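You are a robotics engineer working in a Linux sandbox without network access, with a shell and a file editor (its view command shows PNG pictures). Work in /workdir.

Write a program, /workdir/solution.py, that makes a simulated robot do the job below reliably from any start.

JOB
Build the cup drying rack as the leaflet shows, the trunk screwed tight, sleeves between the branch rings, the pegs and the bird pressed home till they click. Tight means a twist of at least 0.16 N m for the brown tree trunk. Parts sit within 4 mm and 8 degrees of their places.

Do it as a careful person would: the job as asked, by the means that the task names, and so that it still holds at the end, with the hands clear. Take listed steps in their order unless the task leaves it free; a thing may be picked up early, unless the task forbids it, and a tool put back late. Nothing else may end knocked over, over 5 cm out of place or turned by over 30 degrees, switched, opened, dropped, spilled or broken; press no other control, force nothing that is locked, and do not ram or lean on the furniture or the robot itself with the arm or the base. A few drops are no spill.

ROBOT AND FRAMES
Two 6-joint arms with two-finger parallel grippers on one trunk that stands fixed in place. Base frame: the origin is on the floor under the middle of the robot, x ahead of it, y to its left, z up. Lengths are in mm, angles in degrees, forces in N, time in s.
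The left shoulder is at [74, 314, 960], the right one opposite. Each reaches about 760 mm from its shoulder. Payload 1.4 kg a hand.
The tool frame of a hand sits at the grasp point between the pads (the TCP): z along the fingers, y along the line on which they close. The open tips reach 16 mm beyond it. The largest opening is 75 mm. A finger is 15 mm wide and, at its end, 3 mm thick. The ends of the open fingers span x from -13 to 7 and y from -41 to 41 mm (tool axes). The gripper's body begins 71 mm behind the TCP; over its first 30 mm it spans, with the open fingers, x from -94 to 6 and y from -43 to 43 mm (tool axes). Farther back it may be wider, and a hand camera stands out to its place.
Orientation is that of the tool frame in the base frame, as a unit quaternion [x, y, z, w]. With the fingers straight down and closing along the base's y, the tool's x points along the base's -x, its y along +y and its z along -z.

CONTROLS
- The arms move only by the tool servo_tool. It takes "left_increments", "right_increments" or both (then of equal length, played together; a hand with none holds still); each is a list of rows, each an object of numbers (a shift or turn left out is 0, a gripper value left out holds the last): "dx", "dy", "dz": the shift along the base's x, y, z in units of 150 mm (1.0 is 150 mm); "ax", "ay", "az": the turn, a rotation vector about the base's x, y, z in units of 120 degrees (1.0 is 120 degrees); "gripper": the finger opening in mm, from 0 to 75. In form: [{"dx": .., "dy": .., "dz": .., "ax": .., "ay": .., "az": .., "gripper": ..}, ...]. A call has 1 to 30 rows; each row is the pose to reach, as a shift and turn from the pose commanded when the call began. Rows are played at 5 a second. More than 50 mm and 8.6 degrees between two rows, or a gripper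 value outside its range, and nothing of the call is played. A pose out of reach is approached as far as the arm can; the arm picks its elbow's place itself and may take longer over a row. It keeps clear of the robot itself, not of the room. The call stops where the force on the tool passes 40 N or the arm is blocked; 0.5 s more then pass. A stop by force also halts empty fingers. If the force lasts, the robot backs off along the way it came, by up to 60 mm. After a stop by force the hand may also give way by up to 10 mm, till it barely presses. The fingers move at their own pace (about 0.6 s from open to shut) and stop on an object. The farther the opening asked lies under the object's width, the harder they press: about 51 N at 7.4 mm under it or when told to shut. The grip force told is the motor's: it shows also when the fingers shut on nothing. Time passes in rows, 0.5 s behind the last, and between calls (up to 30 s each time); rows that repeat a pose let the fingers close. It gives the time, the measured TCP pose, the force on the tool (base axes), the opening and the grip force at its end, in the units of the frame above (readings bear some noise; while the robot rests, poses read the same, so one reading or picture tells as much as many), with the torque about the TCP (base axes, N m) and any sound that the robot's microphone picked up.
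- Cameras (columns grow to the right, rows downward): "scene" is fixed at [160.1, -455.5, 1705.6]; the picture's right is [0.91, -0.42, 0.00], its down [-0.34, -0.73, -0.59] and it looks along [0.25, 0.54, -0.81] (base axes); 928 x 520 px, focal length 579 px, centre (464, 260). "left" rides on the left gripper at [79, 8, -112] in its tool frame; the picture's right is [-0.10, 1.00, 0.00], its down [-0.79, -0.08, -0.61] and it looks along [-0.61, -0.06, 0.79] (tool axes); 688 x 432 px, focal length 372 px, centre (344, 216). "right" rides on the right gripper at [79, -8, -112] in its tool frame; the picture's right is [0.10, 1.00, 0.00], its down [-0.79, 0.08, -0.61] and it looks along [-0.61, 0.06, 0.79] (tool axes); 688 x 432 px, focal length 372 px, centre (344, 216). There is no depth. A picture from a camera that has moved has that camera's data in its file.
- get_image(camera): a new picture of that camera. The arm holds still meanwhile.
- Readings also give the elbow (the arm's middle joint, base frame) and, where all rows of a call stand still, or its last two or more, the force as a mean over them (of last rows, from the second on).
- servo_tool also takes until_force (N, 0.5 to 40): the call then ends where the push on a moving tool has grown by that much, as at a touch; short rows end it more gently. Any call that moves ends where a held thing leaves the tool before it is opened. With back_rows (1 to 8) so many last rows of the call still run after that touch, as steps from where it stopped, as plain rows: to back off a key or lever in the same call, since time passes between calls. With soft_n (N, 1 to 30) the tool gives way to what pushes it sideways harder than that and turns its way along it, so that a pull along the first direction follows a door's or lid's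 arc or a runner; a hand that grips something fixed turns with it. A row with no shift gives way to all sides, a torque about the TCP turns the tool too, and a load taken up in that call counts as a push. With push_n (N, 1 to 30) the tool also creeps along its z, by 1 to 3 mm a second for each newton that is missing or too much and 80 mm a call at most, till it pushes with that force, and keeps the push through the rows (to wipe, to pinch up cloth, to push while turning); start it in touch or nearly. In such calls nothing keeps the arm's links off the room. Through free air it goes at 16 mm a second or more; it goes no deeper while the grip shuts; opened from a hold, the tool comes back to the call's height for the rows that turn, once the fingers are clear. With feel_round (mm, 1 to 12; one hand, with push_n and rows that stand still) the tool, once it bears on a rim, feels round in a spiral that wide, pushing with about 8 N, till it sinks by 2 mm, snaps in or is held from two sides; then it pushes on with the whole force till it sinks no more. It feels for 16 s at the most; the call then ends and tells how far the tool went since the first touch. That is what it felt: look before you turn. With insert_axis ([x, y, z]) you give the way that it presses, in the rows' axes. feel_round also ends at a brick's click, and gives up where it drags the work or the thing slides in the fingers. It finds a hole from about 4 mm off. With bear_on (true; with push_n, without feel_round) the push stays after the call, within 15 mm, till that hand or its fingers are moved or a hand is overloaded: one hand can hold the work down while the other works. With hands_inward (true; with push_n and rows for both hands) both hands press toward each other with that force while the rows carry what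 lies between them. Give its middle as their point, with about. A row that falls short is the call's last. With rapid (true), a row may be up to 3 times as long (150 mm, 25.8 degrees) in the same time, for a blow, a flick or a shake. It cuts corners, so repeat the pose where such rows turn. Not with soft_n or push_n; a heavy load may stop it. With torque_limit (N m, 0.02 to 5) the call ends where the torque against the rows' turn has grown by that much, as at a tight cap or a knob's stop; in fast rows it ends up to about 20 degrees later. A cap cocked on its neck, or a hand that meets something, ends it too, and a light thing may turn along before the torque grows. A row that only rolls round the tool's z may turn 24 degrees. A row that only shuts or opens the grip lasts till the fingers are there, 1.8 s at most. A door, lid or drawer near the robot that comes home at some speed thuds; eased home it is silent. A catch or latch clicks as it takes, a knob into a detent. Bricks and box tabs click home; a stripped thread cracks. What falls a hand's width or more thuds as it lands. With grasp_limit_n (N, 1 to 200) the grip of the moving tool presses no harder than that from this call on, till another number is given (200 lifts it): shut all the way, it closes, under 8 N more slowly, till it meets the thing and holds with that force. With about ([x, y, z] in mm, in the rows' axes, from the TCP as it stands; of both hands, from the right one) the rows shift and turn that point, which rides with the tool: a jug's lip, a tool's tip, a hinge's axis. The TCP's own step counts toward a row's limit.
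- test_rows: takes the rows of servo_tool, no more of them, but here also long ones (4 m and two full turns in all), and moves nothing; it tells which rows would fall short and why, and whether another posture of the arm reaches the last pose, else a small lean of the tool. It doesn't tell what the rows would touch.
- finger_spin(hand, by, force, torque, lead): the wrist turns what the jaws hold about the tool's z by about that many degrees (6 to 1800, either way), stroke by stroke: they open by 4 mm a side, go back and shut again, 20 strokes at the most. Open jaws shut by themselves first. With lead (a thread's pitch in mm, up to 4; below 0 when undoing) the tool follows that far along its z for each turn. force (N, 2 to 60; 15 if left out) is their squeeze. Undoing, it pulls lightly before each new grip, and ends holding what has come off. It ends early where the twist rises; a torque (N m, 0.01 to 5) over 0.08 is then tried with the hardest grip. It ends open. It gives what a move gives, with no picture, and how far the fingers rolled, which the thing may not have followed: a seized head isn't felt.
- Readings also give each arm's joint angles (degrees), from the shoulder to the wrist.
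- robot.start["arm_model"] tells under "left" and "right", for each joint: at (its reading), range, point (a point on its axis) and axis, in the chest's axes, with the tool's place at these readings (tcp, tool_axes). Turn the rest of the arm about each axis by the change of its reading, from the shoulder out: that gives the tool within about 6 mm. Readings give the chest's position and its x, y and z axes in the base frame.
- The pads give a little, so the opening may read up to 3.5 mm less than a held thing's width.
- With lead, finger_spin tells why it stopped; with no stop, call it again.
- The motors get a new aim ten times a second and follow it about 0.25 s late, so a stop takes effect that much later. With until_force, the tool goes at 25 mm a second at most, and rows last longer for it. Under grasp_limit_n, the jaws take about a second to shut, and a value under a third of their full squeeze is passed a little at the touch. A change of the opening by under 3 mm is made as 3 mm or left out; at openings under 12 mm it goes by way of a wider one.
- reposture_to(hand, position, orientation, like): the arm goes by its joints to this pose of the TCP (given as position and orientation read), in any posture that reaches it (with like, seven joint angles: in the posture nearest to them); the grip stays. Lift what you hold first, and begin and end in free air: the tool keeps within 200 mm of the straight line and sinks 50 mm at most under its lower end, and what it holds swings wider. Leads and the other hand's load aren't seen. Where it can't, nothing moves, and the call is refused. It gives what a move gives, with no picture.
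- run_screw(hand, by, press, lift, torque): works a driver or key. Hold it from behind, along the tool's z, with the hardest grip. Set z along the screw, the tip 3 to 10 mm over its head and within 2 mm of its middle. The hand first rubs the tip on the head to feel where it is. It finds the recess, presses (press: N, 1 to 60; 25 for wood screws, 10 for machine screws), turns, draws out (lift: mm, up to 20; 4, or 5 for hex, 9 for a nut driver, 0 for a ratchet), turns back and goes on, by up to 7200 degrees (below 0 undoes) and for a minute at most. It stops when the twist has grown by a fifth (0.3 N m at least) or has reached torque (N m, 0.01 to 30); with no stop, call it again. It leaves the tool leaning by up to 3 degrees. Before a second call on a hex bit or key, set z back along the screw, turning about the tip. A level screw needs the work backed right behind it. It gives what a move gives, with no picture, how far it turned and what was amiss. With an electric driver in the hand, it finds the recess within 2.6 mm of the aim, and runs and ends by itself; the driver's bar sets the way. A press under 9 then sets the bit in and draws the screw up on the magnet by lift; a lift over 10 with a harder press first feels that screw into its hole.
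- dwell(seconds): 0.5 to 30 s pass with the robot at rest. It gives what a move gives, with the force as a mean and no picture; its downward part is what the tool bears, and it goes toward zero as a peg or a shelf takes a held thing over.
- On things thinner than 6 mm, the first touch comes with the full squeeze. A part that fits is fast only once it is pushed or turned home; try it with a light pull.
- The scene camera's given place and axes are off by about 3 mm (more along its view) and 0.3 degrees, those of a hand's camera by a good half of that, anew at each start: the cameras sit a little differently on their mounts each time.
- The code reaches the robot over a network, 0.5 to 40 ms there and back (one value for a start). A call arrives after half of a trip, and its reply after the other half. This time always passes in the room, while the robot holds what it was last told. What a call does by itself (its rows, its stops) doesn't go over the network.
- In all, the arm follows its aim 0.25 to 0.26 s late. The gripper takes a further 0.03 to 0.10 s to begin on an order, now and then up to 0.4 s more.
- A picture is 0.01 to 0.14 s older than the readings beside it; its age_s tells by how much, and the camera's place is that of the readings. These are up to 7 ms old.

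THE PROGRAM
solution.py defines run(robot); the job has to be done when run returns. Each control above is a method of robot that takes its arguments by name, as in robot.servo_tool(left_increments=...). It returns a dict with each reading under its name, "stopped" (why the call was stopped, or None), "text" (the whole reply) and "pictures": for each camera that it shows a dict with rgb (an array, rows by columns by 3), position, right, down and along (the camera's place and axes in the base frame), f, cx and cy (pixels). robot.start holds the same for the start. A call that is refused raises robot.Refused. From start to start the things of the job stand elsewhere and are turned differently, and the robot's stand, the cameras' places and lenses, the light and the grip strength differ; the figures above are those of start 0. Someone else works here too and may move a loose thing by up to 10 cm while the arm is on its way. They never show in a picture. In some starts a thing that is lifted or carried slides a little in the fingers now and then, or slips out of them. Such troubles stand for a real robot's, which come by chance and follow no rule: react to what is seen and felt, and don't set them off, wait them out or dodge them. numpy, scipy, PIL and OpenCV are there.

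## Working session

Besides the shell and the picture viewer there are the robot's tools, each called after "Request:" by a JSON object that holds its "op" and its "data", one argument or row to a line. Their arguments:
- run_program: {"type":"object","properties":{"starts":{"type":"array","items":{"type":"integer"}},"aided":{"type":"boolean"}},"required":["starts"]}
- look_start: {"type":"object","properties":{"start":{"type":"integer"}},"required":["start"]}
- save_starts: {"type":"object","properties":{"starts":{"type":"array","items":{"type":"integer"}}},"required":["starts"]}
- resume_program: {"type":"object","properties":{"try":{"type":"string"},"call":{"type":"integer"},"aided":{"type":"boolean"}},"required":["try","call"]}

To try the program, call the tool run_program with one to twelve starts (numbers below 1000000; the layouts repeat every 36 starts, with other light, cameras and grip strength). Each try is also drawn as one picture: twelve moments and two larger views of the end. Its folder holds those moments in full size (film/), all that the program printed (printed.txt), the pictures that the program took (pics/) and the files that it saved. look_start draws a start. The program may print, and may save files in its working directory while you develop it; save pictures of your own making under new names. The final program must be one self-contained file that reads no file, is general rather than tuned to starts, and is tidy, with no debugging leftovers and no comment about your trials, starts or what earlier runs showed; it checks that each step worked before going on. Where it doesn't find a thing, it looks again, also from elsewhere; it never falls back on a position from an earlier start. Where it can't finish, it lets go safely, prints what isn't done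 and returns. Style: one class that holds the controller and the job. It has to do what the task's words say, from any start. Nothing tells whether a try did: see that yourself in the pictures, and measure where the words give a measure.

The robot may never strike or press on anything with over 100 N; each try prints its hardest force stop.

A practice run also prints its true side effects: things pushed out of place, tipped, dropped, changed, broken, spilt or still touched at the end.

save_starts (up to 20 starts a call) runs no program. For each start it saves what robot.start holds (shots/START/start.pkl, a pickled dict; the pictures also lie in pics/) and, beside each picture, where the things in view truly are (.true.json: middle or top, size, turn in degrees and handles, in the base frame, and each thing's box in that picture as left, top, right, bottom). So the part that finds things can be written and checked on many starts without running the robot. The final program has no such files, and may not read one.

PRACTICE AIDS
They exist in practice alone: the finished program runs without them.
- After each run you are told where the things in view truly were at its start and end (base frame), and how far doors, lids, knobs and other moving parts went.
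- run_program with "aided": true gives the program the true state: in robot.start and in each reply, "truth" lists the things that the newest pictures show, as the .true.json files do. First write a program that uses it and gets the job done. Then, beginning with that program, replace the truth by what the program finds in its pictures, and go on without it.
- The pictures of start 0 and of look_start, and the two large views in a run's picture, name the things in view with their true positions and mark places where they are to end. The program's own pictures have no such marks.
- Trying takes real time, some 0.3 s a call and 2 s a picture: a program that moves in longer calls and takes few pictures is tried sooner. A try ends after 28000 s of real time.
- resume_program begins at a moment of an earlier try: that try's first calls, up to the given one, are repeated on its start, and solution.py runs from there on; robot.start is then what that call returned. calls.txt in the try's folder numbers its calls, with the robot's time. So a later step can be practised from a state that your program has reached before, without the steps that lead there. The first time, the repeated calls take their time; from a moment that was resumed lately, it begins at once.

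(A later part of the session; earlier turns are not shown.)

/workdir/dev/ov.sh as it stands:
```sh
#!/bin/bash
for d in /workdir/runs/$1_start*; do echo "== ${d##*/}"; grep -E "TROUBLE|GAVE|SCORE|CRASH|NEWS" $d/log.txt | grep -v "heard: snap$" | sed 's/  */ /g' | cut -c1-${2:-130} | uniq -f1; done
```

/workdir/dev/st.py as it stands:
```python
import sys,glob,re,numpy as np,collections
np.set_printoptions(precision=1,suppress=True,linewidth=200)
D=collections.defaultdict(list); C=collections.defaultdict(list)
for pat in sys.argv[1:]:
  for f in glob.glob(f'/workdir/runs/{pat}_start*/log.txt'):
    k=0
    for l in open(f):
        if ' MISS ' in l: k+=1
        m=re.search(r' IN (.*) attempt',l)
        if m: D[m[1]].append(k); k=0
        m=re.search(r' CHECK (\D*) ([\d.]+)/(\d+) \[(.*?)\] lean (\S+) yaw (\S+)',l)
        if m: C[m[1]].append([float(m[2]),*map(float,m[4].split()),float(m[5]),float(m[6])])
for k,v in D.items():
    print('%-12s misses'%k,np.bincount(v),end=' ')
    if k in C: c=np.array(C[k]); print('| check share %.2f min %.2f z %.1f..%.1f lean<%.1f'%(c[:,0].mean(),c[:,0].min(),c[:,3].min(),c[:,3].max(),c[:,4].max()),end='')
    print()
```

Request:
{"op": "run_program", "data": {
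  "starts": [216,217,218,219,220,221,222,225,226,227,228,237],
  "aided": true
}}

```text
start 216: the program ran to its end; ended at 1314 s after 794 calls; force stops 0; side effects: none; picture: runs/053_start216/film.png
truly, at the start (base frame, mm): green rack base middle [470.0, 69.0, 763.0], turned 145.0 degrees; white plate hoop middle [399.0, 407.0, 784.0], turned -91.0 degrees; white plate hoop middle [399.0, 367.0, 784.0], turned -91.0 degrees; white plate hoop middle [398.0, 327.0, 784.0], turned -91.0 degrees; white plate hoop middle [398.0, 287.0, 784.0], turned -91.0 degrees; blue spoon holder middle [379.0, -145.0, 775.0], turned 91.0 degrees; large green branch ring middle [574.0, -155.0, 762.0], turned 91.0 degrees; brown trunk sleeve middle [428.0, -249.0, 759.0], turned 91.0 degrees; medium orange branch ring middle [472.0, -153.0, 762.0], turned 91.0 degrees; brown trunk sleeve middle [429.0, -304.0, 759.0], turned 91.0 degrees; small pink branch ring middle [499.0, -272.0, 762.0], turned 91.0 degrees; short yellow peg middle [519.0, 421.0, 780.0], turned 89.0 degrees; short yellow peg middle [519.0, 371.0, 780.0], turned 89.0 degrees; short yellow peg middle [518.0, 321.0, 780.0], turned 89.0 degrees; short yellow peg middle [518.0, 271.0, 780.0], turned 89.0 degrees; tall teal peg middle [569.0, 420.0, 803.0], turned 89.0 degrees
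truly, at the end (base frame, mm): green rack base middle [379.0, 71.0, 763.0], turned 51.0 degrees; white plate hoop middle [308.0, -15.0, 788.0], turned -129.0 degrees; white plate hoop middle [325.0, 6.0, 788.0], turned -130.0 degrees; white plate hoop middle [342.0, 26.0, 788.0], turned -129.0 degrees; white plate hoop middle [359.0, 47.0, 788.0], turned -129.0 degrees; large green branch ring middle [360.0, 106.0, 858.0], turned 140.0 degrees; medium orange branch ring middle [360.0, 105.0, 892.0], turned 140.0 degrees; small pink branch ring middle [361.0, 105.0, 926.0], turned 141.0 degrees; short yellow peg middle [439.0, 113.0, 784.0], turned 66.0 degrees; short yellow peg middle [470.0, 87.0, 784.0], turned 55.0 degrees; brown tree trunk middle [360.0, 105.0, 852.0], turned 144.0 degrees; red bird middle [362.0, 108.0, 946.0], turned 53.0 degrees; black tray middle [485.0, -218.0, 754.0], turned -89.0 degrees
The rack is built.
seated 20 calls 794 real 1704

start 217: the program ran to its end; ended at 1377 s after 817 calls; force stops 0; side effects: none; picture: runs/053_start217/film.png
truly, at the start (base frame, mm): green rack base middle [507.0, -27.0, 763.0], turned -96.0 degrees; white plate hoop middle [406.0, 327.0, 784.0], turned -94.0 degrees; white plate hoop middle [404.0, 287.0, 784.0], turned -94.0 degrees; white plate hoop middle [401.0, 247.0, 784.0], turned -94.0 degrees; white plate hoop middle [398.0, 207.0, 784.0], turned -94.0 degrees; blue spoon holder middle [352.0, -236.0, 775.0], turned 88.0 degrees; large green branch ring middle [546.0, -259.0, 762.0], turned 88.0 degrees; brown trunk sleeve middle [395.0, -343.0, 759.0], turned 88.0 degrees; medium orange branch ring middle [444.0, -250.0, 762.0], turned 88.0 degrees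; brown trunk sleeve middle [392.0, -398.0, 759.0], turned 88.0 degrees; small pink branch ring middle [463.0, -371.0, 762.0], turned 88.0 degrees; short yellow peg middle [527.0, 333.0, 780.0], turned 86.0 degrees; short yellow peg middle [524.0, 283.0, 780.0], turned 86.0 degrees; short yellow peg middle [520.0, 233.0, 780.0], turned 86.0 degrees; short yellow peg middle [516.0, 183.0, 780.0], turned 86.0 degrees; tall teal peg middle [577.0, 329.0, 803.0], turned 86.0 degrees
truly, at the end (base frame, mm): green rack base middle [365.0, -18.0, 763.0], turned 37.0 degrees; white plate hoop middle [276.0, -86.0, 788.0], turned -142.0 degrees; white plate hoop middle [319.0, -54.0, 788.0], turned -143.0 degrees; white plate hoop middle [341.0, -37.0, 788.0], turned -143.0 degrees; white plate hoop middle [298.0, -70.0, 788.0], turned -143.0 degrees; blue spoon holder middle [405.0, -49.0, 779.0], turned 112.0 degrees; large green branch ring middle [355.0, 19.0, 858.0], turned 128.0 degrees; medium orange branch ring middle [354.0, 19.0, 892.0], turned 127.0 degrees; small pink branch ring middle [355.0, 18.0, 926.0], turned 127.0 degrees; short yellow peg middle [433.0, 8.0, 785.0], turned 44.0 degrees; short yellow peg middle [385.0, 72.0, 785.0], turned 55.0 degrees; short yellow peg middle [457.0, -24.0, 784.0], turned 55.0 degrees; tall teal peg middle [442.0, 65.0, 807.0], turned 49.0 degrees; tall teal peg middle [491.0, 1.0, 807.0], turned 54.0 degrees; tall teal peg middle [418.0, 97.0, 807.0], turned 61.0 degrees; tall teal peg middle [467.0, 33.0, 807.0], turned 67.0 degrees
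The rack is built.
seated 20 calls 817 real 1733

start 218: the program ran to its end; ended at 1320 s after 799 calls; force stops 0; side effects: none; picture: runs/053_start218/film.png
truly, at the start (base frame, mm): green rack base middle [440.0, -49.0, 763.0], turned -179.0 degrees; white plate hoop middle [406.0, 260.0, 784.0], turned -90.0 degrees; white plate hoop middle [406.0, 220.0, 784.0], turned -90.0 degrees; white plate hoop middle [406.0, 180.0, 784.0], turned -90.0 degrees; white plate hoop middle [406.0, 140.0, 784.0], turned -90.0 degrees; blue spoon holder middle [342.0, -283.0, 775.0], turned 89.0 degrees; large green branch ring middle [537.0, -301.0, 762.0], turned 89.0 degrees; brown trunk sleeve middle [374.0, -380.0, 759.0], turned -86.0 degrees; medium orange branch ring middle [435.0, -294.0, 762.0], turned 89.0 degrees; brown trunk sleeve middle [386.0, -444.0, 759.0], turned 89.0 degrees; small pink branch ring middle [462.0, -404.0, 762.0], turned -176.0 degrees; short yellow peg middle [526.0, 275.0, 780.0], turned 90.0 degrees; short yellow peg middle [526.0, 225.0, 780.0], turned 90.0 degrees; short yellow peg middle [526.0, 175.0, 780.0], turned 90.0 degrees; short yellow peg middle [526.0, 125.0, 780.0], turned 90.0 degrees; tall teal peg middle [576.0, 275.0, 803.0], turned 90.0 degrees
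truly, at the end (base frame, mm): green rack base middle [360.0, -64.0, 763.0], turned 35.0 degrees; white plate hoop middle [335.0, -82.0, 788.0], turned -145.0 degrees; white plate hoop middle [313.0, -98.0, 788.0], turned -145.0 degrees; white plate hoop middle [290.0, -113.0, 788.0], turned -145.0 degrees; white plate hoop middle [268.0, -128.0, 788.0], turned -145.0 degrees; blue spoon holder middle [398.0, -95.0, 779.0], turned 118.0 degrees; large green branch ring middle [351.0, -27.0, 858.0], turned 125.0 degrees; medium orange branch ring middle [351.0, -27.0, 892.0], turned 125.0 degrees; small pink branch ring middle [351.0, -27.0, 926.0], turned -145.0 degrees; short yellow peg middle [452.0, -73.0, 784.0], turned 51.0 degrees; short yellow peg middle [429.0, -40.0, 784.0], turned 56.0 degrees; tall teal peg middle [417.0, 49.0, 807.0], turned 74.0 degrees; brown tree trunk middle [351.0, -27.0, 852.0], turned 139.0 degrees; black tray middle [446.0, -360.0, 754.0], turned -91.0 degrees; purple tray middle [471.0, 200.0, 753.0], turned -90.0 degrees
The rack is built.
seated 20 calls 799 real 1766

start 219: the program ran to its end; ended at 1371 s after 807 calls; force stops 0; side effects: none; picture: runs/053_start219/film.png
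truly, at the start (base frame, mm): green rack base middle [520.0, 72.0, 763.0], turned -149.0 degrees; white plate hoop middle [456.0, 410.0, 784.0], turned -90.0 degrees; white plate hoop middle [456.0, 370.0, 784.0], turned -90.0 degrees; white plate hoop middle [456.0, 330.0, 784.0], turned -90.0 degrees; white plate hoop middle [456.0, 290.0, 784.0], turned -90.0 degrees; blue spoon holder middle [407.0, -132.0, 775.0], turned 89.0 degrees; large green branch ring middle [602.0, -152.0, 762.0], turned 89.0 degrees; brown trunk sleeve middle [452.0, -238.0, 759.0], turned 89.0 degrees; medium orange branch ring middle [500.0, -144.0, 762.0], turned 89.0 degrees; brown trunk sleeve middle [460.0, -312.0, 759.0], turned -88.0 degrees; small pink branch ring middle [521.0, -265.0, 762.0], turned 89.0 degrees; short yellow peg middle [576.0, 425.0, 780.0], turned 90.0 degrees; short yellow peg middle [576.0, 375.0, 780.0], turned 90.0 degrees; short yellow peg middle [576.0, 325.0, 780.0], turned 90.0 degrees; short yellow peg middle [576.0, 275.0, 780.0], turned 90.0 degrees; tall teal peg middle [626.0, 425.0, 803.0], turned 90.0 degrees
truly, at the end (base frame, mm): green rack base middle [429.0, 84.0, 763.0], turned 54.0 degrees; white plate hoop middle [363.0, -7.0, 788.0], turned -126.0 degrees; white plate hoop middle [379.0, 15.0, 788.0], turned -126.0 degrees; white plate hoop middle [395.0, 37.0, 788.0], turned -126.0 degrees; white plate hoop middle [411.0, 58.0, 788.0], turned -126.0 degrees; blue spoon holder middle [476.0, 67.0, 779.0], turned 104.0 degrees; large green branch ring middle [409.0, 117.0, 858.0], turned 144.0 degrees; medium orange branch ring middle [408.0, 117.0, 892.0], turned 144.0 degrees; brown trunk sleeve middle [409.0, 117.0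, 903.0], turned -126.0 degrees; small pink branch ring middle [408.0, 117.0, 926.0], turned 144.0 degrees; short yellow peg middle [454.0, 152.0, 785.0], turned 29.0 degrees; short yellow peg middle [486.0, 129.0, 784.0], turned 62.0 degrees; short yellow peg middle [519.0, 105.0, 784.0], turned 66.0 degrees; tall teal peg middle [446.0, 210.0, 807.0], turned 61.0 degrees; tall teal peg middle [479.0, 186.0, 807.0], turned 65.0 degrees; tall teal peg middle [511.0, 163.0, 807.0], turned 64.0 degrees
The rack is built.
seated 20 calls 807 real 1780

start 220: the program ran to its end; ended at 1232 s after 738 calls; force stops 0; side effects: none; picture: runs/053_start220/film.png
truly, at the start (base frame, mm): green rack base middle [360.0, 2.0, 763.0], turned -2.0 degrees; white plate hoop middle [310.0, 336.0, 784.0], turned -98.0 degrees; white plate hoop middle [304.0, 296.0, 784.0], turned -98.0 degrees; white plate hoop middle [298.0, 257.0, 784.0], turned -98.0 degrees; white plate hoop middle [292.0, 217.0, 784.0], turned -98.0 degrees; blue spoon holder middle [278.0, -214.0, 775.0], turned 80.0 degrees; large green branch ring middle [469.0, -283.0, 762.0], turned 178.0 degrees; brown trunk sleeve middle [306.0, -326.0, 759.0], turned 80.0 degrees; medium orange branch ring middle [368.0, -241.0, 762.0], turned 80.0 degrees; brown trunk sleeve middle [296.0, -380.0, 759.0], turned 80.0 degrees; small pink branch ring middle [370.0, -363.0, 762.0], turned 80.0 degrees; short yellow peg middle [431.0, 333.0, 780.0], turned 82.0 degrees; short yellow peg middle [423.0, 284.0, 780.0], turned 82.0 degrees; short yellow peg middle [416.0, 234.0, 780.0], turned 82.0 degrees; short yellow peg middle [408.0, 185.0, 780.0], turned 82.0 degrees; tall teal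 peg middle [480.0, 326.0, 803.0], turned 82.0 degrees
truly, at the end (base frame, mm): green rack base middle [361.0, -13.0, 763.0], turned 35.0 degrees; white plate hoop middle [313.0, -46.0, 788.0], turned -145.0 degrees; white plate hoop middle [335.0, -31.0, 788.0], turned -145.0 degrees; white plate hoop middle [291.0, -62.0, 788.0], turned -145.0 degrees; white plate hoop middle [269.0, -76.0, 788.0], turned -145.0 degrees; blue spoon holder middle [399.0, -44.0, 779.0], turned 93.0 degrees; large green branch ring middle [353.0, 25.0, 858.0], turned -145.0 degrees; brown trunk sleeve middle [353.0, 24.0, 869.0], turned 144.0 degrees; medium orange branch ring middle [352.0, 24.0, 892.0], turned 124.0 degrees; brown trunk sleeve middle [353.0, 24.0, 903.0], turned -155.0 degrees; small pink branch ring middle [353.0, 24.0, 926.0], turned 124.0 degrees; short yellow peg middle [407.0, 43.0, 784.0], turned 5.0 degrees; short yellow peg middle [430.0, 10.0, 784.0], turned 44.0 degrees; short yellow peg middle [453.0, -23.0, 784.0], turned 52.0 degrees; tall teal peg middle [465.0, 34.0, 807.0], turned 36.0 degrees; tall teal peg middle [419.0, 100.0, 807.0], turned 49.0 degrees
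The rack is built.
seated 20 calls 738 real 1677

start 221: the program ran to its end; ended at 1274 s after 772 calls; force stops 0; side effects: none; picture: runs/053_start221/film.png
truly, at the start (base frame, mm): green rack base middle [364.0, 64.0, 763.0], turned -160.0 degrees; white plate hoop middle [288.0, 400.0, 784.0], turned -89.0 degrees; white plate hoop middle [288.0, 360.0, 784.0], turned -89.0 degrees; white plate hoop middle [289.0, 320.0, 784.0], turned -89.0 degrees; white plate hoop middle [290.0, 280.0, 784.0], turned -89.0 degrees; blue spoon holder middle [281.0, -131.0, 775.0], turned 88.0 degrees; large green branch ring middle [475.0, -153.0, 762.0], turned 88.0 degrees; brown trunk sleeve middle [324.0, -237.0, 759.0], turned 88.0 degrees; medium orange branch ring middle [373.0, -144.0, 762.0], turned 88.0 degrees; brown trunk sleeve middle [322.0, -292.0, 759.0], turned 88.0 degrees; small pink branch ring middle [393.0, -265.0, 762.0], turned 88.0 degrees; short yellow peg middle [408.0, 416.0, 780.0], turned 91.0 degrees; short yellow peg middle [408.0, 366.0, 780.0], turned 91.0 degrees; short yellow peg middle [409.0, 316.0, 780.0], turned 91.0 degrees; short yellow peg middle [410.0, 266.0, 780.0], turned 91.0 degrees; tall teal peg middle [458.0, 417.0, 803.0], turned 91.0 degrees
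truly, at the end (base frame, mm): green rack base middle [399.0, 75.0, 763.0], turned 55.0 degrees; white plate hoop middle [334.0, -16.0, 788.0], turned -125.0 degrees; white plate hoop middle [350.0, 6.0, 788.0], turned -126.0 degrees; white plate hoop middle [381.0, 50.0, 788.0], turned -125.0 degrees; white plate hoop middle [365.0, 28.0, 788.0], turned -125.0 degrees; blue spoon holder middle [445.0, 59.0, 779.0], turned 86.0 degrees; large green branch ring middle [378.0, 108.0, 858.0], turned 145.0 degrees; brown trunk sleeve middle [378.0, 107.0, 869.0], turned 106.0 degrees; medium orange branch ring middle [378.0, 107.0, 892.0], turned 145.0 degrees; brown trunk sleeve middle [378.0, 107.0, 903.0], turned 98.0 degrees; small pink branch ring middle [378.0, 107.0, 926.0], turned 145.0 degrees; short yellow peg middle [391.0, 167.0, 784.0], turned 58.0 degrees; short yellow peg middle [456.0, 121.0, 784.0], turned 65.0 degrees; short yellow peg middle [488.0, 98.0, 784.0], turned 73.0 degrees; tall teal peg middle [448.0, 178.0, 807.0], turned 60.0 degrees; tall teal peg middle [513.0, 132.0, 807.0], turned 60.0 degrees
The rack is built.
seated 20 calls 772 real 1750

start 222: the program ran to its end; ended at 1274 s after 742 calls; force stops 0; side effects: none; picture: runs/053_start222/film.png
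truly, at the start (base frame, mm): green rack base middle [418.0, 62.0, 763.0], turned 25.0 degrees; white plate hoop middle [347.0, 398.0, 784.0], turned -89.0 degrees; white plate hoop middle [348.0, 358.0, 784.0], turned -89.0 degrees; white plate hoop middle [348.0, 318.0, 784.0], turned -89.0 degrees; white plate hoop middle [349.0, 278.0, 784.0], turned -89.0 degrees; blue spoon holder middle [305.0, -149.0, 775.0], turned 88.0 degrees; large green branch ring middle [499.0, -170.0, 762.0], turned 88.0 degrees; brown trunk sleeve middle [348.0, -255.0, 759.0], turned 88.0 degrees; medium orange branch ring middle [397.0, -162.0, 762.0], turned 88.0 degrees; brown trunk sleeve middle [361.0, -314.0, 759.0], turned -32.0 degrees; small pink branch ring middle [420.0, -297.0, 762.0], turned -81.0 degrees; short yellow peg middle [467.0, 415.0, 780.0], turned 91.0 degrees; short yellow peg middle [468.0, 365.0, 780.0], turned 91.0 degrees; short yellow peg middle [468.0, 315.0, 780.0], turned 91.0 degrees; short yellow peg middle [469.0, 265.0, 780.0], turned 91.0 degrees; tall teal peg middle [517.0, 415.0, 803.0], turned 91.0 degrees
truly, at the end (base frame, mm): green rack base middle [387.0, 61.0, 763.0], turned 50.0 degrees; white plate hoop middle [315.0, -25.0, 788.0], turned -130.0 degrees; white plate hoop middle [333.0, -4.0, 788.0], turned -130.0 degrees; white plate hoop middle [350.0, 16.0, 788.0], turned -130.0 degrees; white plate hoop middle [367.0, 37.0, 788.0], turned -130.0 degrees; blue spoon holder middle [432.0, 40.0, 779.0], turned 102.0 degrees; large green branch ring middle [369.0, 95.0, 858.0], turned 139.0 degrees; brown trunk sleeve middle [369.0, 94.0, 869.0], turned 126.0 degrees; medium orange branch ring middle [369.0, 95.0, 892.0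], turned 140.0 degrees; brown trunk sleeve middle [369.0, 95.0, 903.0], turned -44.0 degrees; small pink branch ring middle [369.0, 94.0, 926.0], turned -40.0 degrees; short yellow peg middle [448.0, 101.0, 784.0], turned 50.0 degrees; short yellow peg middle [417.0, 127.0, 784.0], turned 23.0 degrees; short yellow peg middle [387.0, 153.0, 784.0], turned 67.0 degrees; short yellow peg middle [478.0, 75.0, 784.0], turned 71.0 degrees; tall teal peg middle [475.0, 133.0, 807.0], turned 54.0 degrees
The rack is built.
seated 20 calls 742 real 1780

start 225: the program ran to its end; ended at 1342 s after 785 calls; force stops 0; side effects: none; picture: runs/053_start225/film.png
truly, at the start (base frame, mm): green rack base middle [390.0, 125.0, 763.0], turned -92.0 degrees; white plate hoop middle [330.0, 457.0, 784.0], turned -91.0 degrees; white plate hoop middle [329.0, 417.0, 784.0], turned -91.0 degrees; white plate hoop middle [328.0, 377.0, 784.0], turned -91.0 degrees; white plate hoop middle [328.0, 337.0, 784.0], turned -91.0 degrees; blue spoon holder middle [300.0, -78.0, 775.0], turned 88.0 degrees; large green branch ring middle [494.0, -101.0, 762.0], turned 88.0 degrees; brown trunk sleeve middle [342.0, -185.0, 759.0], turned 88.0 degrees; medium orange branch ring middle [392.0, -92.0, 762.0], turned 88.0 degrees; brown trunk sleeve middle [340.0, -240.0, 759.0], turned 88.0 degrees; small pink branch ring middle [423.0, -218.0, 762.0], turned -31.0 degrees; short yellow peg middle [450.0, 470.0, 780.0], turned 89.0 degrees; short yellow peg middle [449.0, 420.0, 780.0], turned 89.0 degrees; short yellow peg middle [448.0, 370.0, 780.0], turned 89.0 degrees; short yellow peg middle [447.0, 320.0, 780.0], turned 89.0 degrees; tall teal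 peg middle [500.0, 469.0, 803.0], turned 89.0 degrees
truly, at the end (base frame, mm): green rack base middle [393.0, 125.0, 763.0], turned 55.0 degrees; white plate hoop middle [328.0, 34.0, 788.0], turned -125.0 degrees; white plate hoop middle [344.0, 56.0, 788.0], turned -125.0 degrees; white plate hoop middle [360.0, 78.0, 788.0], turned -125.0 degrees; white plate hoop middle [376.0, 100.0, 788.0], turned -125.0 degrees; blue spoon holder middle [439.0, 109.0, 779.0], turned 87.0 degrees; large green branch ring middle [372.0, 158.0, 858.0], turned 145.0 degrees; brown trunk sleeve middle [372.0, 158.0, 869.0], turned 123.0 degrees; medium orange branch ring middle [372.0, 158.0, 892.0], turned 144.0 degrees; brown trunk sleeve middle [372.0, 157.0, 903.0], turned 130.0 degrees; small pink branch ring middle [373.0, 157.0, 926.0], turned 54.0 degrees; short yellow peg middle [385.0, 217.0, 784.0], turned 55.0 degrees; short yellow peg middle [450.0, 171.0, 784.0], turned 58.0 degrees; short yellow peg middle [483.0, 148.0, 784.0], turned 57.0 degrees; short yellow peg middle [417.0, 194.0, 784.0], turned 27.0 degrees; tall teal peg middle [442.0, 228.0, 807.0], turned 55.0 degrees
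The rack is built.
seated 20 calls 785 real 1825

start 226: the program ran to its end; ended at 1358 s after 793 calls; force stops 0; side effects: none; picture: runs/053_start226/film.png
truly, at the start (base frame, mm): green rack base middle [365.0, 46.0, 763.0], turned 169.0 degrees; white plate hoop middle [299.0, 362.0, 784.0], turned -91.0 degrees; white plate hoop middle [298.0, 322.0, 784.0], turned -91.0 degrees; white plate hoop middle [297.0, 282.0, 784.0], turned -91.0 degrees; white plate hoop middle [297.0, 242.0, 784.0], turned -91.0 degrees; blue spoon holder middle [253.0, -207.0, 775.0], turned 92.0 degrees; large green branch ring middle [463.0, -229.0, 762.0], turned -101.0 degrees; brown trunk sleeve middle [307.0, -296.0, 759.0], turned -167.0 degrees; medium orange branch ring middle [346.0, -214.0, 762.0], turned 92.0 degrees; brown trunk sleeve middle [317.0, -378.0, 759.0], turned -89.0 degrees; small pink branch ring middle [374.0, -333.0, 762.0], turned 92.0 degrees; short yellow peg middle [419.0, 375.0, 780.0], turned 89.0 degrees; short yellow peg middle [418.0, 325.0, 780.0], turned 89.0 degrees; short yellow peg middle [417.0, 275.0, 780.0], turned 89.0 degrees; short yellow peg middle [416.0, 225.0, 780.0], turned 89.0 degrees; tall teal peg middle [469.0, 374.0, 803.0], turned 89.0 degrees
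truly, at the end (base frame, mm): green rack base middle [403.0, 29.0, 763.0], turned 49.0 degrees; white plate hoop middle [329.0, -55.0, 788.0], turned -131.0 degrees; white plate hoop middle [365.0, -15.0, 788.0], turned -131.0 degrees; white plate hoop middle [383.0, 6.0, 788.0], turned -132.0 degrees; white plate hoop middle [347.0, -35.0, 788.0], turned -131.0 degrees; blue spoon holder middle [447.0, 8.0, 779.0], turned 81.0 degrees; large green branch ring middle [386.0, 64.0, 858.0], turned -41.0 degrees; brown trunk sleeve middle [386.0, 63.0, 869.0], turned -152.0 degrees; medium orange branch ring middle [386.0, 63.0, 892.0], turned 139.0 degrees; brown trunk sleeve middle [386.0, 64.0, 903.0], turned 49.0 degrees; small pink branch ring middle [386.0, 63.0, 926.0], turned 139.0 degrees; short yellow peg middle [435.0, 95.0, 784.0], turned 21.0 degrees; short yellow peg middle [495.0, 42.0, 784.0], turned 52.0 degrees; short yellow peg middle [465.0, 68.0, 784.0], turned 70.0 degrees; tall teal peg middle [463.0, 126.0, 807.0], turned 57.0 degrees; tall teal peg middle [493.0, 100.0, 807.0], turned 57.0 degrees
The rack is built.
seated 20 calls 793 real 1751

start 227: the program ran to its end; ended at 1508 s after 886 calls; force stops 0; side effects: none; picture: runs/053_start227/film.png
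truly, at the start (base frame, mm): green rack base middle [490.0, 31.0, 763.0], turned -83.0 degrees; white plate hoop middle [456.0, 360.0, 784.0], turned -90.0 degrees; white plate hoop middle [456.0, 320.0, 784.0], turned -90.0 degrees; white plate hoop middle [456.0, 280.0, 784.0], turned -90.0 degrees; white plate hoop middle [456.0, 240.0, 784.0], turned -90.0 degrees; blue spoon holder middle [432.0, -187.0, 775.0], turned 88.0 degrees; large green branch ring middle [626.0, -207.0, 762.0], turned 88.0 degrees; brown trunk sleeve middle [492.0, -305.0, 759.0], turned 165.0 degrees; medium orange branch ring middle [525.0, -199.0, 762.0], turned 88.0 degrees; brown trunk sleeve middle [475.0, -348.0, 759.0], turned 88.0 degrees; small pink branch ring middle [548.0, -305.0, 762.0], turned -99.0 degrees; short yellow peg middle [576.0, 375.0, 780.0], turned 90.0 degrees; short yellow peg middle [576.0, 325.0, 780.0], turned 90.0 degrees; short yellow peg middle [576.0, 275.0, 780.0], turned 90.0 degrees; short yellow peg middle [576.0, 225.0, 780.0], turned 90.0 degrees; tall teal peg middle [626.0, 375.0, 803.0], turned 90.0 degrees
truly, at the end (base frame, mm): green rack base middle [430.0, 20.0, 763.0], turned 43.0 degrees; white plate hoop middle [388.0, -21.0, 788.0], turned -137.0 degrees; white plate hoop middle [408.0, -2.0, 788.0], turned -137.0 degrees; white plate hoop middle [347.0, -59.0, 789.0], turned -137.0 degrees; white plate hoop middle [368.0, -39.0, 788.0], turned -137.0 degrees; blue spoon holder middle [473.0, -6.0, 779.0], turned 108.0 degrees; large green branch ring middle [415.0, 55.0, 858.0], turned 133.0 degrees; brown trunk sleeve middle [416.0, 56.0, 869.0], turned -135.0 degrees; medium orange branch ring middle [415.0, 55.0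, 892.0], turned 133.0 degrees; brown trunk sleeve middle [416.0, 55.0, 903.0], turned 139.0 degrees; small pink branch ring middle [416.0, 55.0, 926.0], turned -47.0 degrees; short yellow peg middle [494.0, 53.0, 784.0], turned 48.0 degrees; short yellow peg middle [522.0, 24.0, 784.0], turned 52.0 degrees; short yellow peg middle [467.0, 82.0, 784.0], turned 37.0 degrees; short yellow peg middle [440.0, 111.0, 784.0], turned 74.0 degrees; tall teal peg middle [470.0, 140.0, 807.0], turned 59.0 degrees
The rack is built.
seated 20 calls 886 real 1902

start 228: the program ran to its end; ended at 1329 s after 775 calls; force stops 0; side effects: none; picture: runs/053_start228/film.png
truly, at the start (base frame, mm): green rack base middle [524.0, 59.0, 763.0], turned 28.0 degrees; white plate hoop middle [444.0, 413.0, 784.0], turned -93.0 degrees; white plate hoop middle [442.0, 373.0, 784.0], turned -93.0 degrees; white plate hoop middle [440.0, 333.0, 784.0], turned -93.0 degrees; white plate hoop middle [438.0, 293.0, 784.0], turned -93.0 degrees; blue spoon holder middle [422.0, -156.0, 775.0], turned 93.0 degrees; large green branch ring middle [618.0, -160.0, 762.0], turned 93.0 degrees; brown trunk sleeve middle [475.0, -258.0, 759.0], turned 93.0 degrees; medium orange branch ring middle [516.0, -161.0, 762.0], turned 93.0 degrees; brown trunk sleeve middle [478.0, -313.0, 759.0], turned 93.0 degrees; small pink branch ring middle [546.0, -279.0, 762.0], turned 93.0 degrees; short yellow peg middle [564.0, 422.0, 780.0], turned 87.0 degrees; short yellow peg middle [562.0, 372.0, 780.0], turned 87.0 degrees; short yellow peg middle [559.0, 322.0, 780.0], turned 87.0 degrees; short yellow peg middle [557.0, 272.0, 780.0], turned 87.0 degrees; tall teal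 peg middle [614.0, 419.0, 803.0], turned 87.0 degrees
truly, at the end (base frame, mm): green rack base middle [410.0, 72.0, 763.0], turned 40.0 degrees; white plate hoop middle [324.0, 0.0, 788.0], turned -140.0 degrees; white plate hoop middle [344.0, 17.0, 788.0], turned -140.0 degrees; white plate hoop middle [365.0, 34.0, 788.0], turned -140.0 degrees; white plate hoop middle [386.0, 51.0, 788.0], turned -140.0 degrees; blue spoon holder middle [451.0, 43.0, 779.0], turned 115.0 degrees; large green branch ring middle [397.0, 109.0, 858.0], turned 130.0 degrees; brown trunk sleeve middle [397.0, 109.0, 869.0], turned 141.0 degrees; medium orange branch ring middle [398.0, 108.0, 892.0], turned 130.0 degrees; short yellow peg middle [502.0, 70.0, 784.0], turned 42.0 degrees; short yellow peg middle [476.0, 101.0, 784.0], turned 58.0 degrees; tall teal peg middle [457.0, 190.0, 807.0], turned 45.0 degrees; tall teal peg middle [534.0, 97.0, 807.0], turned 53.0 degrees; brown tree trunk middle [397.0, 108.0, 852.0], turned 135.0 degrees; red bird middle [400.0, 111.0, 946.0], turned 41.0 degrees; purple tray middle [506.0, 351.0, 753.0], turned -92.0 degrees
The rack is built.
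seated 20 calls 775 real 1829

start 237: the program ran to its end; ended at 1475 s after 880 calls; force stops 0; side effects: none; picture: runs/053_start237/film.png
truly, at the start (base frame, mm): green rack base middle [520.0, 39.0, 763.0], turned 11.0 degrees; white plate hoop middle [456.0, 410.0, 784.0], turned -90.0 degrees; white plate hoop middle [456.0, 370.0, 784.0], turned -90.0 degrees; white plate hoop middle [456.0, 330.0, 784.0], turned -90.0 degrees; white plate hoop middle [456.0, 290.0, 784.0], turned -90.0 degrees; blue spoon holder middle [399.0, -154.0, 775.0], turned 94.0 degrees; large green branch ring middle [609.0, -143.0, 762.0], turned -111.0 degrees; brown trunk sleeve middle [452.0, -256.0, 759.0], turned 94.0 degrees; medium orange branch ring middle [492.0, -158.0, 762.0], turned 94.0 degrees; brown trunk sleeve middle [456.0, -311.0, 759.0], turned 94.0 degrees; small pink branch ring middle [524.0, -277.0, 762.0], turned 94.0 degrees; short yellow peg middle [576.0, 425.0, 780.0], turned 90.0 degrees; short yellow peg middle [576.0, 375.0, 780.0], turned 90.0 degrees; short yellow peg middle [576.0, 325.0, 780.0], turned 90.0 degrees; short yellow peg middle [576.0, 275.0, 780.0], turned 90.0 degrees; tall teal peg middle [626.0, 425.0, 803.0], turned 90.0 degrees
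truly, at the end (base frame, mm): green rack base middle [432.0, 66.0, 763.0], turned 44.0 degrees; white plate hoop middle [390.0, 25.0, 788.0], turned -136.0 degrees; white plate hoop middle [410.0, 45.0, 788.0], turned -136.0 degrees; white plate hoop middle [352.0, -12.0, 788.0], turned -135.0 degrees; white plate hoop middle [371.0, 6.0, 788.0], turned -136.0 degrees; blue spoon holder middle [474.0, 42.0, 779.0], turned 108.0 degrees; large green branch ring middle [417.0, 102.0, 858.0], turned -46.0 degrees; brown trunk sleeve middle [417.0, 101.0, 869.0], turned 135.0 degrees; medium orange branch ring middle [417.0, 102.0, 892.0], turned 134.0 degrees; brown trunk sleeve middle [417.0, 102.0, 903.0], turned 142.0 degrees; small pink branch ring middle [417.0, 102.0, 926.0], turned 134.0 degrees; short yellow peg middle [496.0, 101.0, 784.0], turned 48.0 degrees; short yellow peg middle [524.0, 72.0, 784.0], turned 47.0 degrees; short yellow peg middle [468.0, 129.0, 784.0], turned 30.0 degrees; short yellow peg middle [440.0, 158.0, 784.0], turned 70.0 degrees; tall teal peg middle [498.0, 159.0, 807.0], turned 35.0 degrees
The rack is built.
seated 20 calls 880 real 1964
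```

```bash
cd /workdir; dev/ov.sh 053; python3 dev/st.py 053; grep -h freed runs/053*/log.txt | awk '{print $NF}' | xargs
```

```text
== 053_start216
 794 SCORE 18 BAD ['trunk [-161, -436, -17] y0 t0'] g-1 o-1 p0
== 053_start217
 817 SCORE 16 ok [] g1 o0 p0
== 053_start218
 799 SCORE 16 ok [] g0 o0 p0
== 053_start219
 807 SCORE 16 ok [] g0 o0 p0
== 053_start220
 625 TROUBLE the orange ring was not where it had been
 738 SCORE 16 ok [] g0 o-1 p-1
== 053_start221
 772 SCORE 16 ok [] g0 o0 p0
== 053_start222
 742 SCORE 16 ok [] g-1 o0 p0
== 053_start225
 620 NEWS right hand out of reach, approached as far as the arm can: row 1 (row 1: the arm can't take that pose from this posture;
 620 TROUBLE the right arm stopped short (out of reach)
 695 TROUBLE a pose is out of the right arm's reach
 785 SCORE 16 ok [] g0 o-1 p-1
== 053_start226
 793 SCORE 16 ok [] g0 o0 p0
== 053_start227
 886 SCORE 16 ok [] g0 o0 p0
== 053_start228
 775 SCORE 16 ok [] g0 o0 p0
== 053_start237
 880 SCORE 16 ok [] g0 o0 p0
trunk        misses [11  0  1] | check share 0.94 min 0.83 z -0.8..0.9 lean<1.0
yellow peg   misses [48] | check share 0.91 min 0.81 z 0.0..1.3 lean<1.1
teal peg     misses [46  2] | check share 0.91 min 0.83 z -3.2..1.4 lean<4.3
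hoop         misses [44  2  1  1] | check share 0.95 min 0.87 z -0.2..1.3 lean<2.7
holder       misses [12] | check share 0.70 min 0.64 z -0.3..0.5 lean<1.3
green ring   misses [11  1] | check share 0.90 min 0.83 z -0.8..-0.1 lean<0.7
sleeve       misses [24] | check share 0.73 min 0.59 z -1.0..0.5 lean<1.7
orange ring  misses [10  1  0  1] | check share 0.89 min 0.85 z -1.2..-0.5 lean<0.7
pink ring    misses [12] | check share 0.86 min 0.81 z -0.6..0.7 lean<0.8
bird         misses [12] | check share 0.96 min 0.92 z 0.0..1.2 lean<1.3
3.1 1.5 1.4 1.2 2.4 0.7 0.5 1.5 1.2 1.2 1.1 0.7 0.3 2.1 1.0 1.2 0.5 0.8 0.8 0.8 1.3 3.1 1.0 1.0 1.8 1.2 0.2 1.0 1.1 1.2 5.3 0.9 0.7 0.9 4.6 0.7 0.7 0.8 1.2 2.1 0.6 0.4 4.3 0.7 0.9 2.3 2.9 2.9 2.8 0.7 1.8 1.4 1.4 0.8 1.4 2.4 0.5 0.1
```

```bash
cd /workdir; python3 - <<'EOF'
import pickle
T=pickle.load(open('runs/053_start216/truth.pkl','rb'))
seen={}
for n,tr in T:
    for t in tr:
        if 'trunk' in t['name'] and 'sleeve' not in t['name']: seen.setdefault(t['name'],[]).append((n,t['centre']))
for k,v in seen.items(): print(k,v[0],v[-1])
EOF
grep -B8 -A8 "TROUBLE" runs/053_start225/log.txt | cut -c1-230;  grep -B3 -A3 "freed.*lean 2.[89]" runs/053*/log.txt | cut -c10-160 | head -20
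```

```text
brown tree trunk (24, [597.0, -295.0, 835.0]) (26, [597.0, -295.0, 835.0])
 612   IN sleeve attempt (0.3, 0) []
 614     lowered to [14.3 37.6 94.2] want 96.0 [5.2, 7.6, 2.2]
 618   CHECK sleeve 0.75/85 [ 0.1 -0.3 -0.2] lean 0.1 yaw 0.1 click False base 1.00/31 tru 0.94/118 gre 0.95/324 by [ 0.9  0.7  1.4  0.2 -0.6  0.4]
 618 CHECKPOINT step 16 t=1516
 618 plan orange ring [395. -95. 748.] worth 16.0 margin 9.2
 618 take orange ring [395. -95. 748.] tilt 35 z 21 [ 37.  29. 126.  -3.  21.  34.]
 620 NEWS right hand out of reach, approached as far as the arm can: row 1 (row 1: the arm can't take that pose from this posture; short by 0.0 mm and 3.0 degrees)
 620 STOP lead [-0.4 -1.5  0.8 -1.2  1.   1. ] [-0.3, 0.1, 0.3]
 620 TROUBLE the right arm stopped short (out of reach)
 620 CHECKPOINT trouble t=1520
 626 search base 1.00 106 [398.86 126.83 765.58  -0.05   0.15  54.98]
 626 plan orange ring [395. -95. 748.] worth 16.0 margin 9.2
 626 take orange ring [395. -95. 748.] tilt 35 z 21 [ 37.  29. 126.  -3.  21.  34.]
 628   seen 0.98/322 [ 3.8 -0.1 -0.2 -0.2 -0.2 -1.2]
 631   grip 26.7 off [-1.1  0.7 -1.1 -0.1 -0.1 -0.1] moved [-0.2  0.2  0.1]
 634   lifted held 0.94/226 by [-1.2 -1.3 -0.4 -0.3 -0.   0. ]
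 634   enter margin 8.0 [55. 44. 52. 48. -0.  0.]
--
 686   CHECK sleeve 0.80/90 [-0.  -0.4 -0.5] lean 0.3 yaw -0.1 click False base 0.00/0 tru 0.97/31 gre 0.94/107 sle 0.00/0 ora 0.93/259 by [ 0.4  0.6 -0.6  0.2  0.1  0.1]
 686 CHECKPOINT step 18 t=1632
 686 plan pink ring [ 428. -221.  748.] worth 15.8 margin 6.3
 686 take pink ring [ 428. -221.  748.] tilt 35 z 21 [ 19.  28. 126.   2.  26.  45.]
 689   seen 0.96/305 [-2.1 -0.1 -2.  -0.1  0.6 -0.7]
 692   grip 27.9 off [-0.  -0.6  0.3  0.  -0.   0.3] moved [-0.  -0.4  0.6]
 695   lifted held 0.19/30 w0.69 SLID by [ 0.1 -5.5  3.7 -9.2  3.6 -1.8]
 695   enter margin -5.7 [54. 65. 11. 78. -4.  0.]
 695 TROUBLE a pose is out of the right arm's reach
 695 CHECKPOINT trouble t=1645
 699 search base 1.00 92 [399.03 127.02 765.84  -0.11   0.07  55.02]
 703   set down [ 414.9 -114.6  749.3] [ 413.7 -113.4  749. ]
 705 plan pink ring [ 415. -115.  749.] worth 16.0 margin 6.3
 705 take pink ring [ 415. -115.  749.] tilt 35 z 21 [ 32.  29. 125.  -5.  18.  28.]
 707   seen 0.96/317 [-2.2  0.8 -2.1 -0.   0.4 -3.1]
 710   grip 26.7 off [-0.6 -0.3  0.1 -0.1 -0.2 -0.3] moved [-0.1  0.5  0.5]
 713   lifted held 0.17/27 w0.87 SLID by [-1.3 -1.6  2.1  5.3  1.3  1.4]
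start227/log.txt- 639     at [-112.3   -2.1  -12.1] lean 0.5 held 0.91/88 by [-0.  -2.7 -0.4 -1.1  0.2  0.5] base 1.00/66 by [-1.2  1.6 -0.4 -0.6 -0.5 
start227/log.txt- 639   IN hoop attempt (0.3, 0) []
start227/log.txt- 644   freed 0.91/217 lean 2.3
start227/log.txt: 648   freed 0.91/216 lean 2.9
start227/log.txt: 652   freed 0.92/217 lean 2.9
start227/log.txt: 656   freed 0.89/210 lean 2.8
start227/log.txt- 658   CHECK hoop 0.95/227 [0.3 0.  1.1] lean 2.7 yaw 0.1 click False base 1.00/85 by [-0.5 -0.7  2.4 -0.2 -0.2 -0.1]
start227/log.txt- 658 CHECKPOINT step 13 t=1505
start227/log.txt- 658 plan holder [ 434. -177.  749.] worth 18.3 margin 13.3
```

```bash
cd /workdir; for d in runs/04[67]_start* runs/053_start*; do awk -v d=${d##*/} '/ take /{k=$3} /SLID/{ match($0,/SLID by \[[^]]*\]/); print d, $1, k, $2, substr($0,RSTART+8,RLENGTH-8)}' $d/log.txt; done | sed 's/  */ /g' | cut -c1-110
```

```text
046_start47 329 teal lifted [ 6.5 1.7 -0.3 0.2 -2.7 -0.7]
046_start47 424 teal at [-1.7 0. 2. 0. 0.9 -0.3]
046_start47 439 teal at [-1.6 0. 3.2 0.3 0.3 -0.6]
046_start57 804 orange lifted [-0.6 -0.4 2.2 0.3 8.9 -1.8]
046_start57 897 pink lifted [-0.5 -3.4 0.1 2.6 1.7 -2.2]
046_start57 927 bird lifted [ 1.5 0.5 2. -0.1 0.5 6.8]
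046_start72 795 orange lifted [ 0.3 -0.9 2.8 10. -1.7 0.5]
046_start73 661 green lifted [-1.8 -2.8 0.8 -1. 0.4 4.8]
046_start73 720 orange lifted [ 0.1 -1.7 3.3 0.6 12.6 -0.2]
046_start73 779 pink lifted [ 2.9 -1.9 0.9 -0.5 0.8 0.2]
046_start76 669 orange lifted [ 4.2 1.7 0.1 0.4 0.1 -1.2]
046_start76 724 pink lifted [ 2.2 1.7 0.9 0.4 1.4 -0.6]
046_start77 622 sleeve at [ 0.8 0.1 0. 2.5 -5.8 0.2]
046_start78 669 pink lifted [ 2.2 0.4 4. 1.9 8.6 -1.9]
046_start84 750 pink lifted [ 2.2 -0.9 0.3 -1.9 3.5 -0.5]
047_start101 80 trunk at [17.6 2.8 2.3 1.7 -9.4 1. ]
047_start101 618 orange lifted [ 0.9 -0.8 1.8 8.6 0.8 3.4]
047_start101 676 pink lifted [ 3.1 1.2 1.9 0.4 4.3 -4.6]
047_start103 733 pink lifted [-1.4 0.3 3.1 0.4 11.7 -0.5]
047_start107 730 pink lifted [ 2.1 -2.3 1.2 3.6 -1.5 -0.6]
047_start79 802 bird lifted [ 0.9 -0.6 2.5 0.5 8.6 20.3]
047_start80 59 trunk lifted [14.1 -0.6 6. 0.2 -2.7 1.6]
047_start80 620 green lifted [ 0.6 0.7 1.1 0.6 6. -0.9]
047_start80 740 pink lifted [ 0.7 0. 1.6 5.1 -0.9 2.7]
047_start90 567 green lifted [ 0.1 1.5 -0.9 4.5 0.8 3.5]
047_start95 513 hoop at [-0.3 2.2 -6.3 3.5 -0.5 -1. ]
047_start95 644 orange lifted [-0.4 1.5 0.7 2.2 10.6 -1. ]
047_start97 58 trunk lifted [-1.6 1.1 -6.4 0.4 0.1 -0.8]
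053_start218 525 hoop at [ -2.1 -3.5 -10.5 -1.7 0.6 -1.5]
053_start219 354 teal lifted [-2.6 0.3 -3. -0.1 -0. 0. ]
053_start219 745 pink lifted [-1.9 0.3 0.4 1.7 5.4 -4.1]
053_start221 578 green lifted [ 0.1 0.8 3.1 13.8 -0.7 0.4]
053_start222 631 orange lifted [-1.6 1.6 -0.7 1.4 12.1 2.8]
053_start225 695 pink lifted [ 0.1 -5.5 3.7 -9.2 3.6 -1.8]
053_start225 713 pink lifted [-1.3 -1.6 2.1 5.3 1.3 1.4]
053_start227 448 teal lifted [-3.1 0.9 -2.6 -0.1 0.5 0.4]
053_start228 669 orange lifted [-0.4 -0.1 2.2 -1.8 9.9 3.7]
053_start237 403 teal lifted [-2.6 -0.7 -1.8 -0.5 -0.9 0.4]
```

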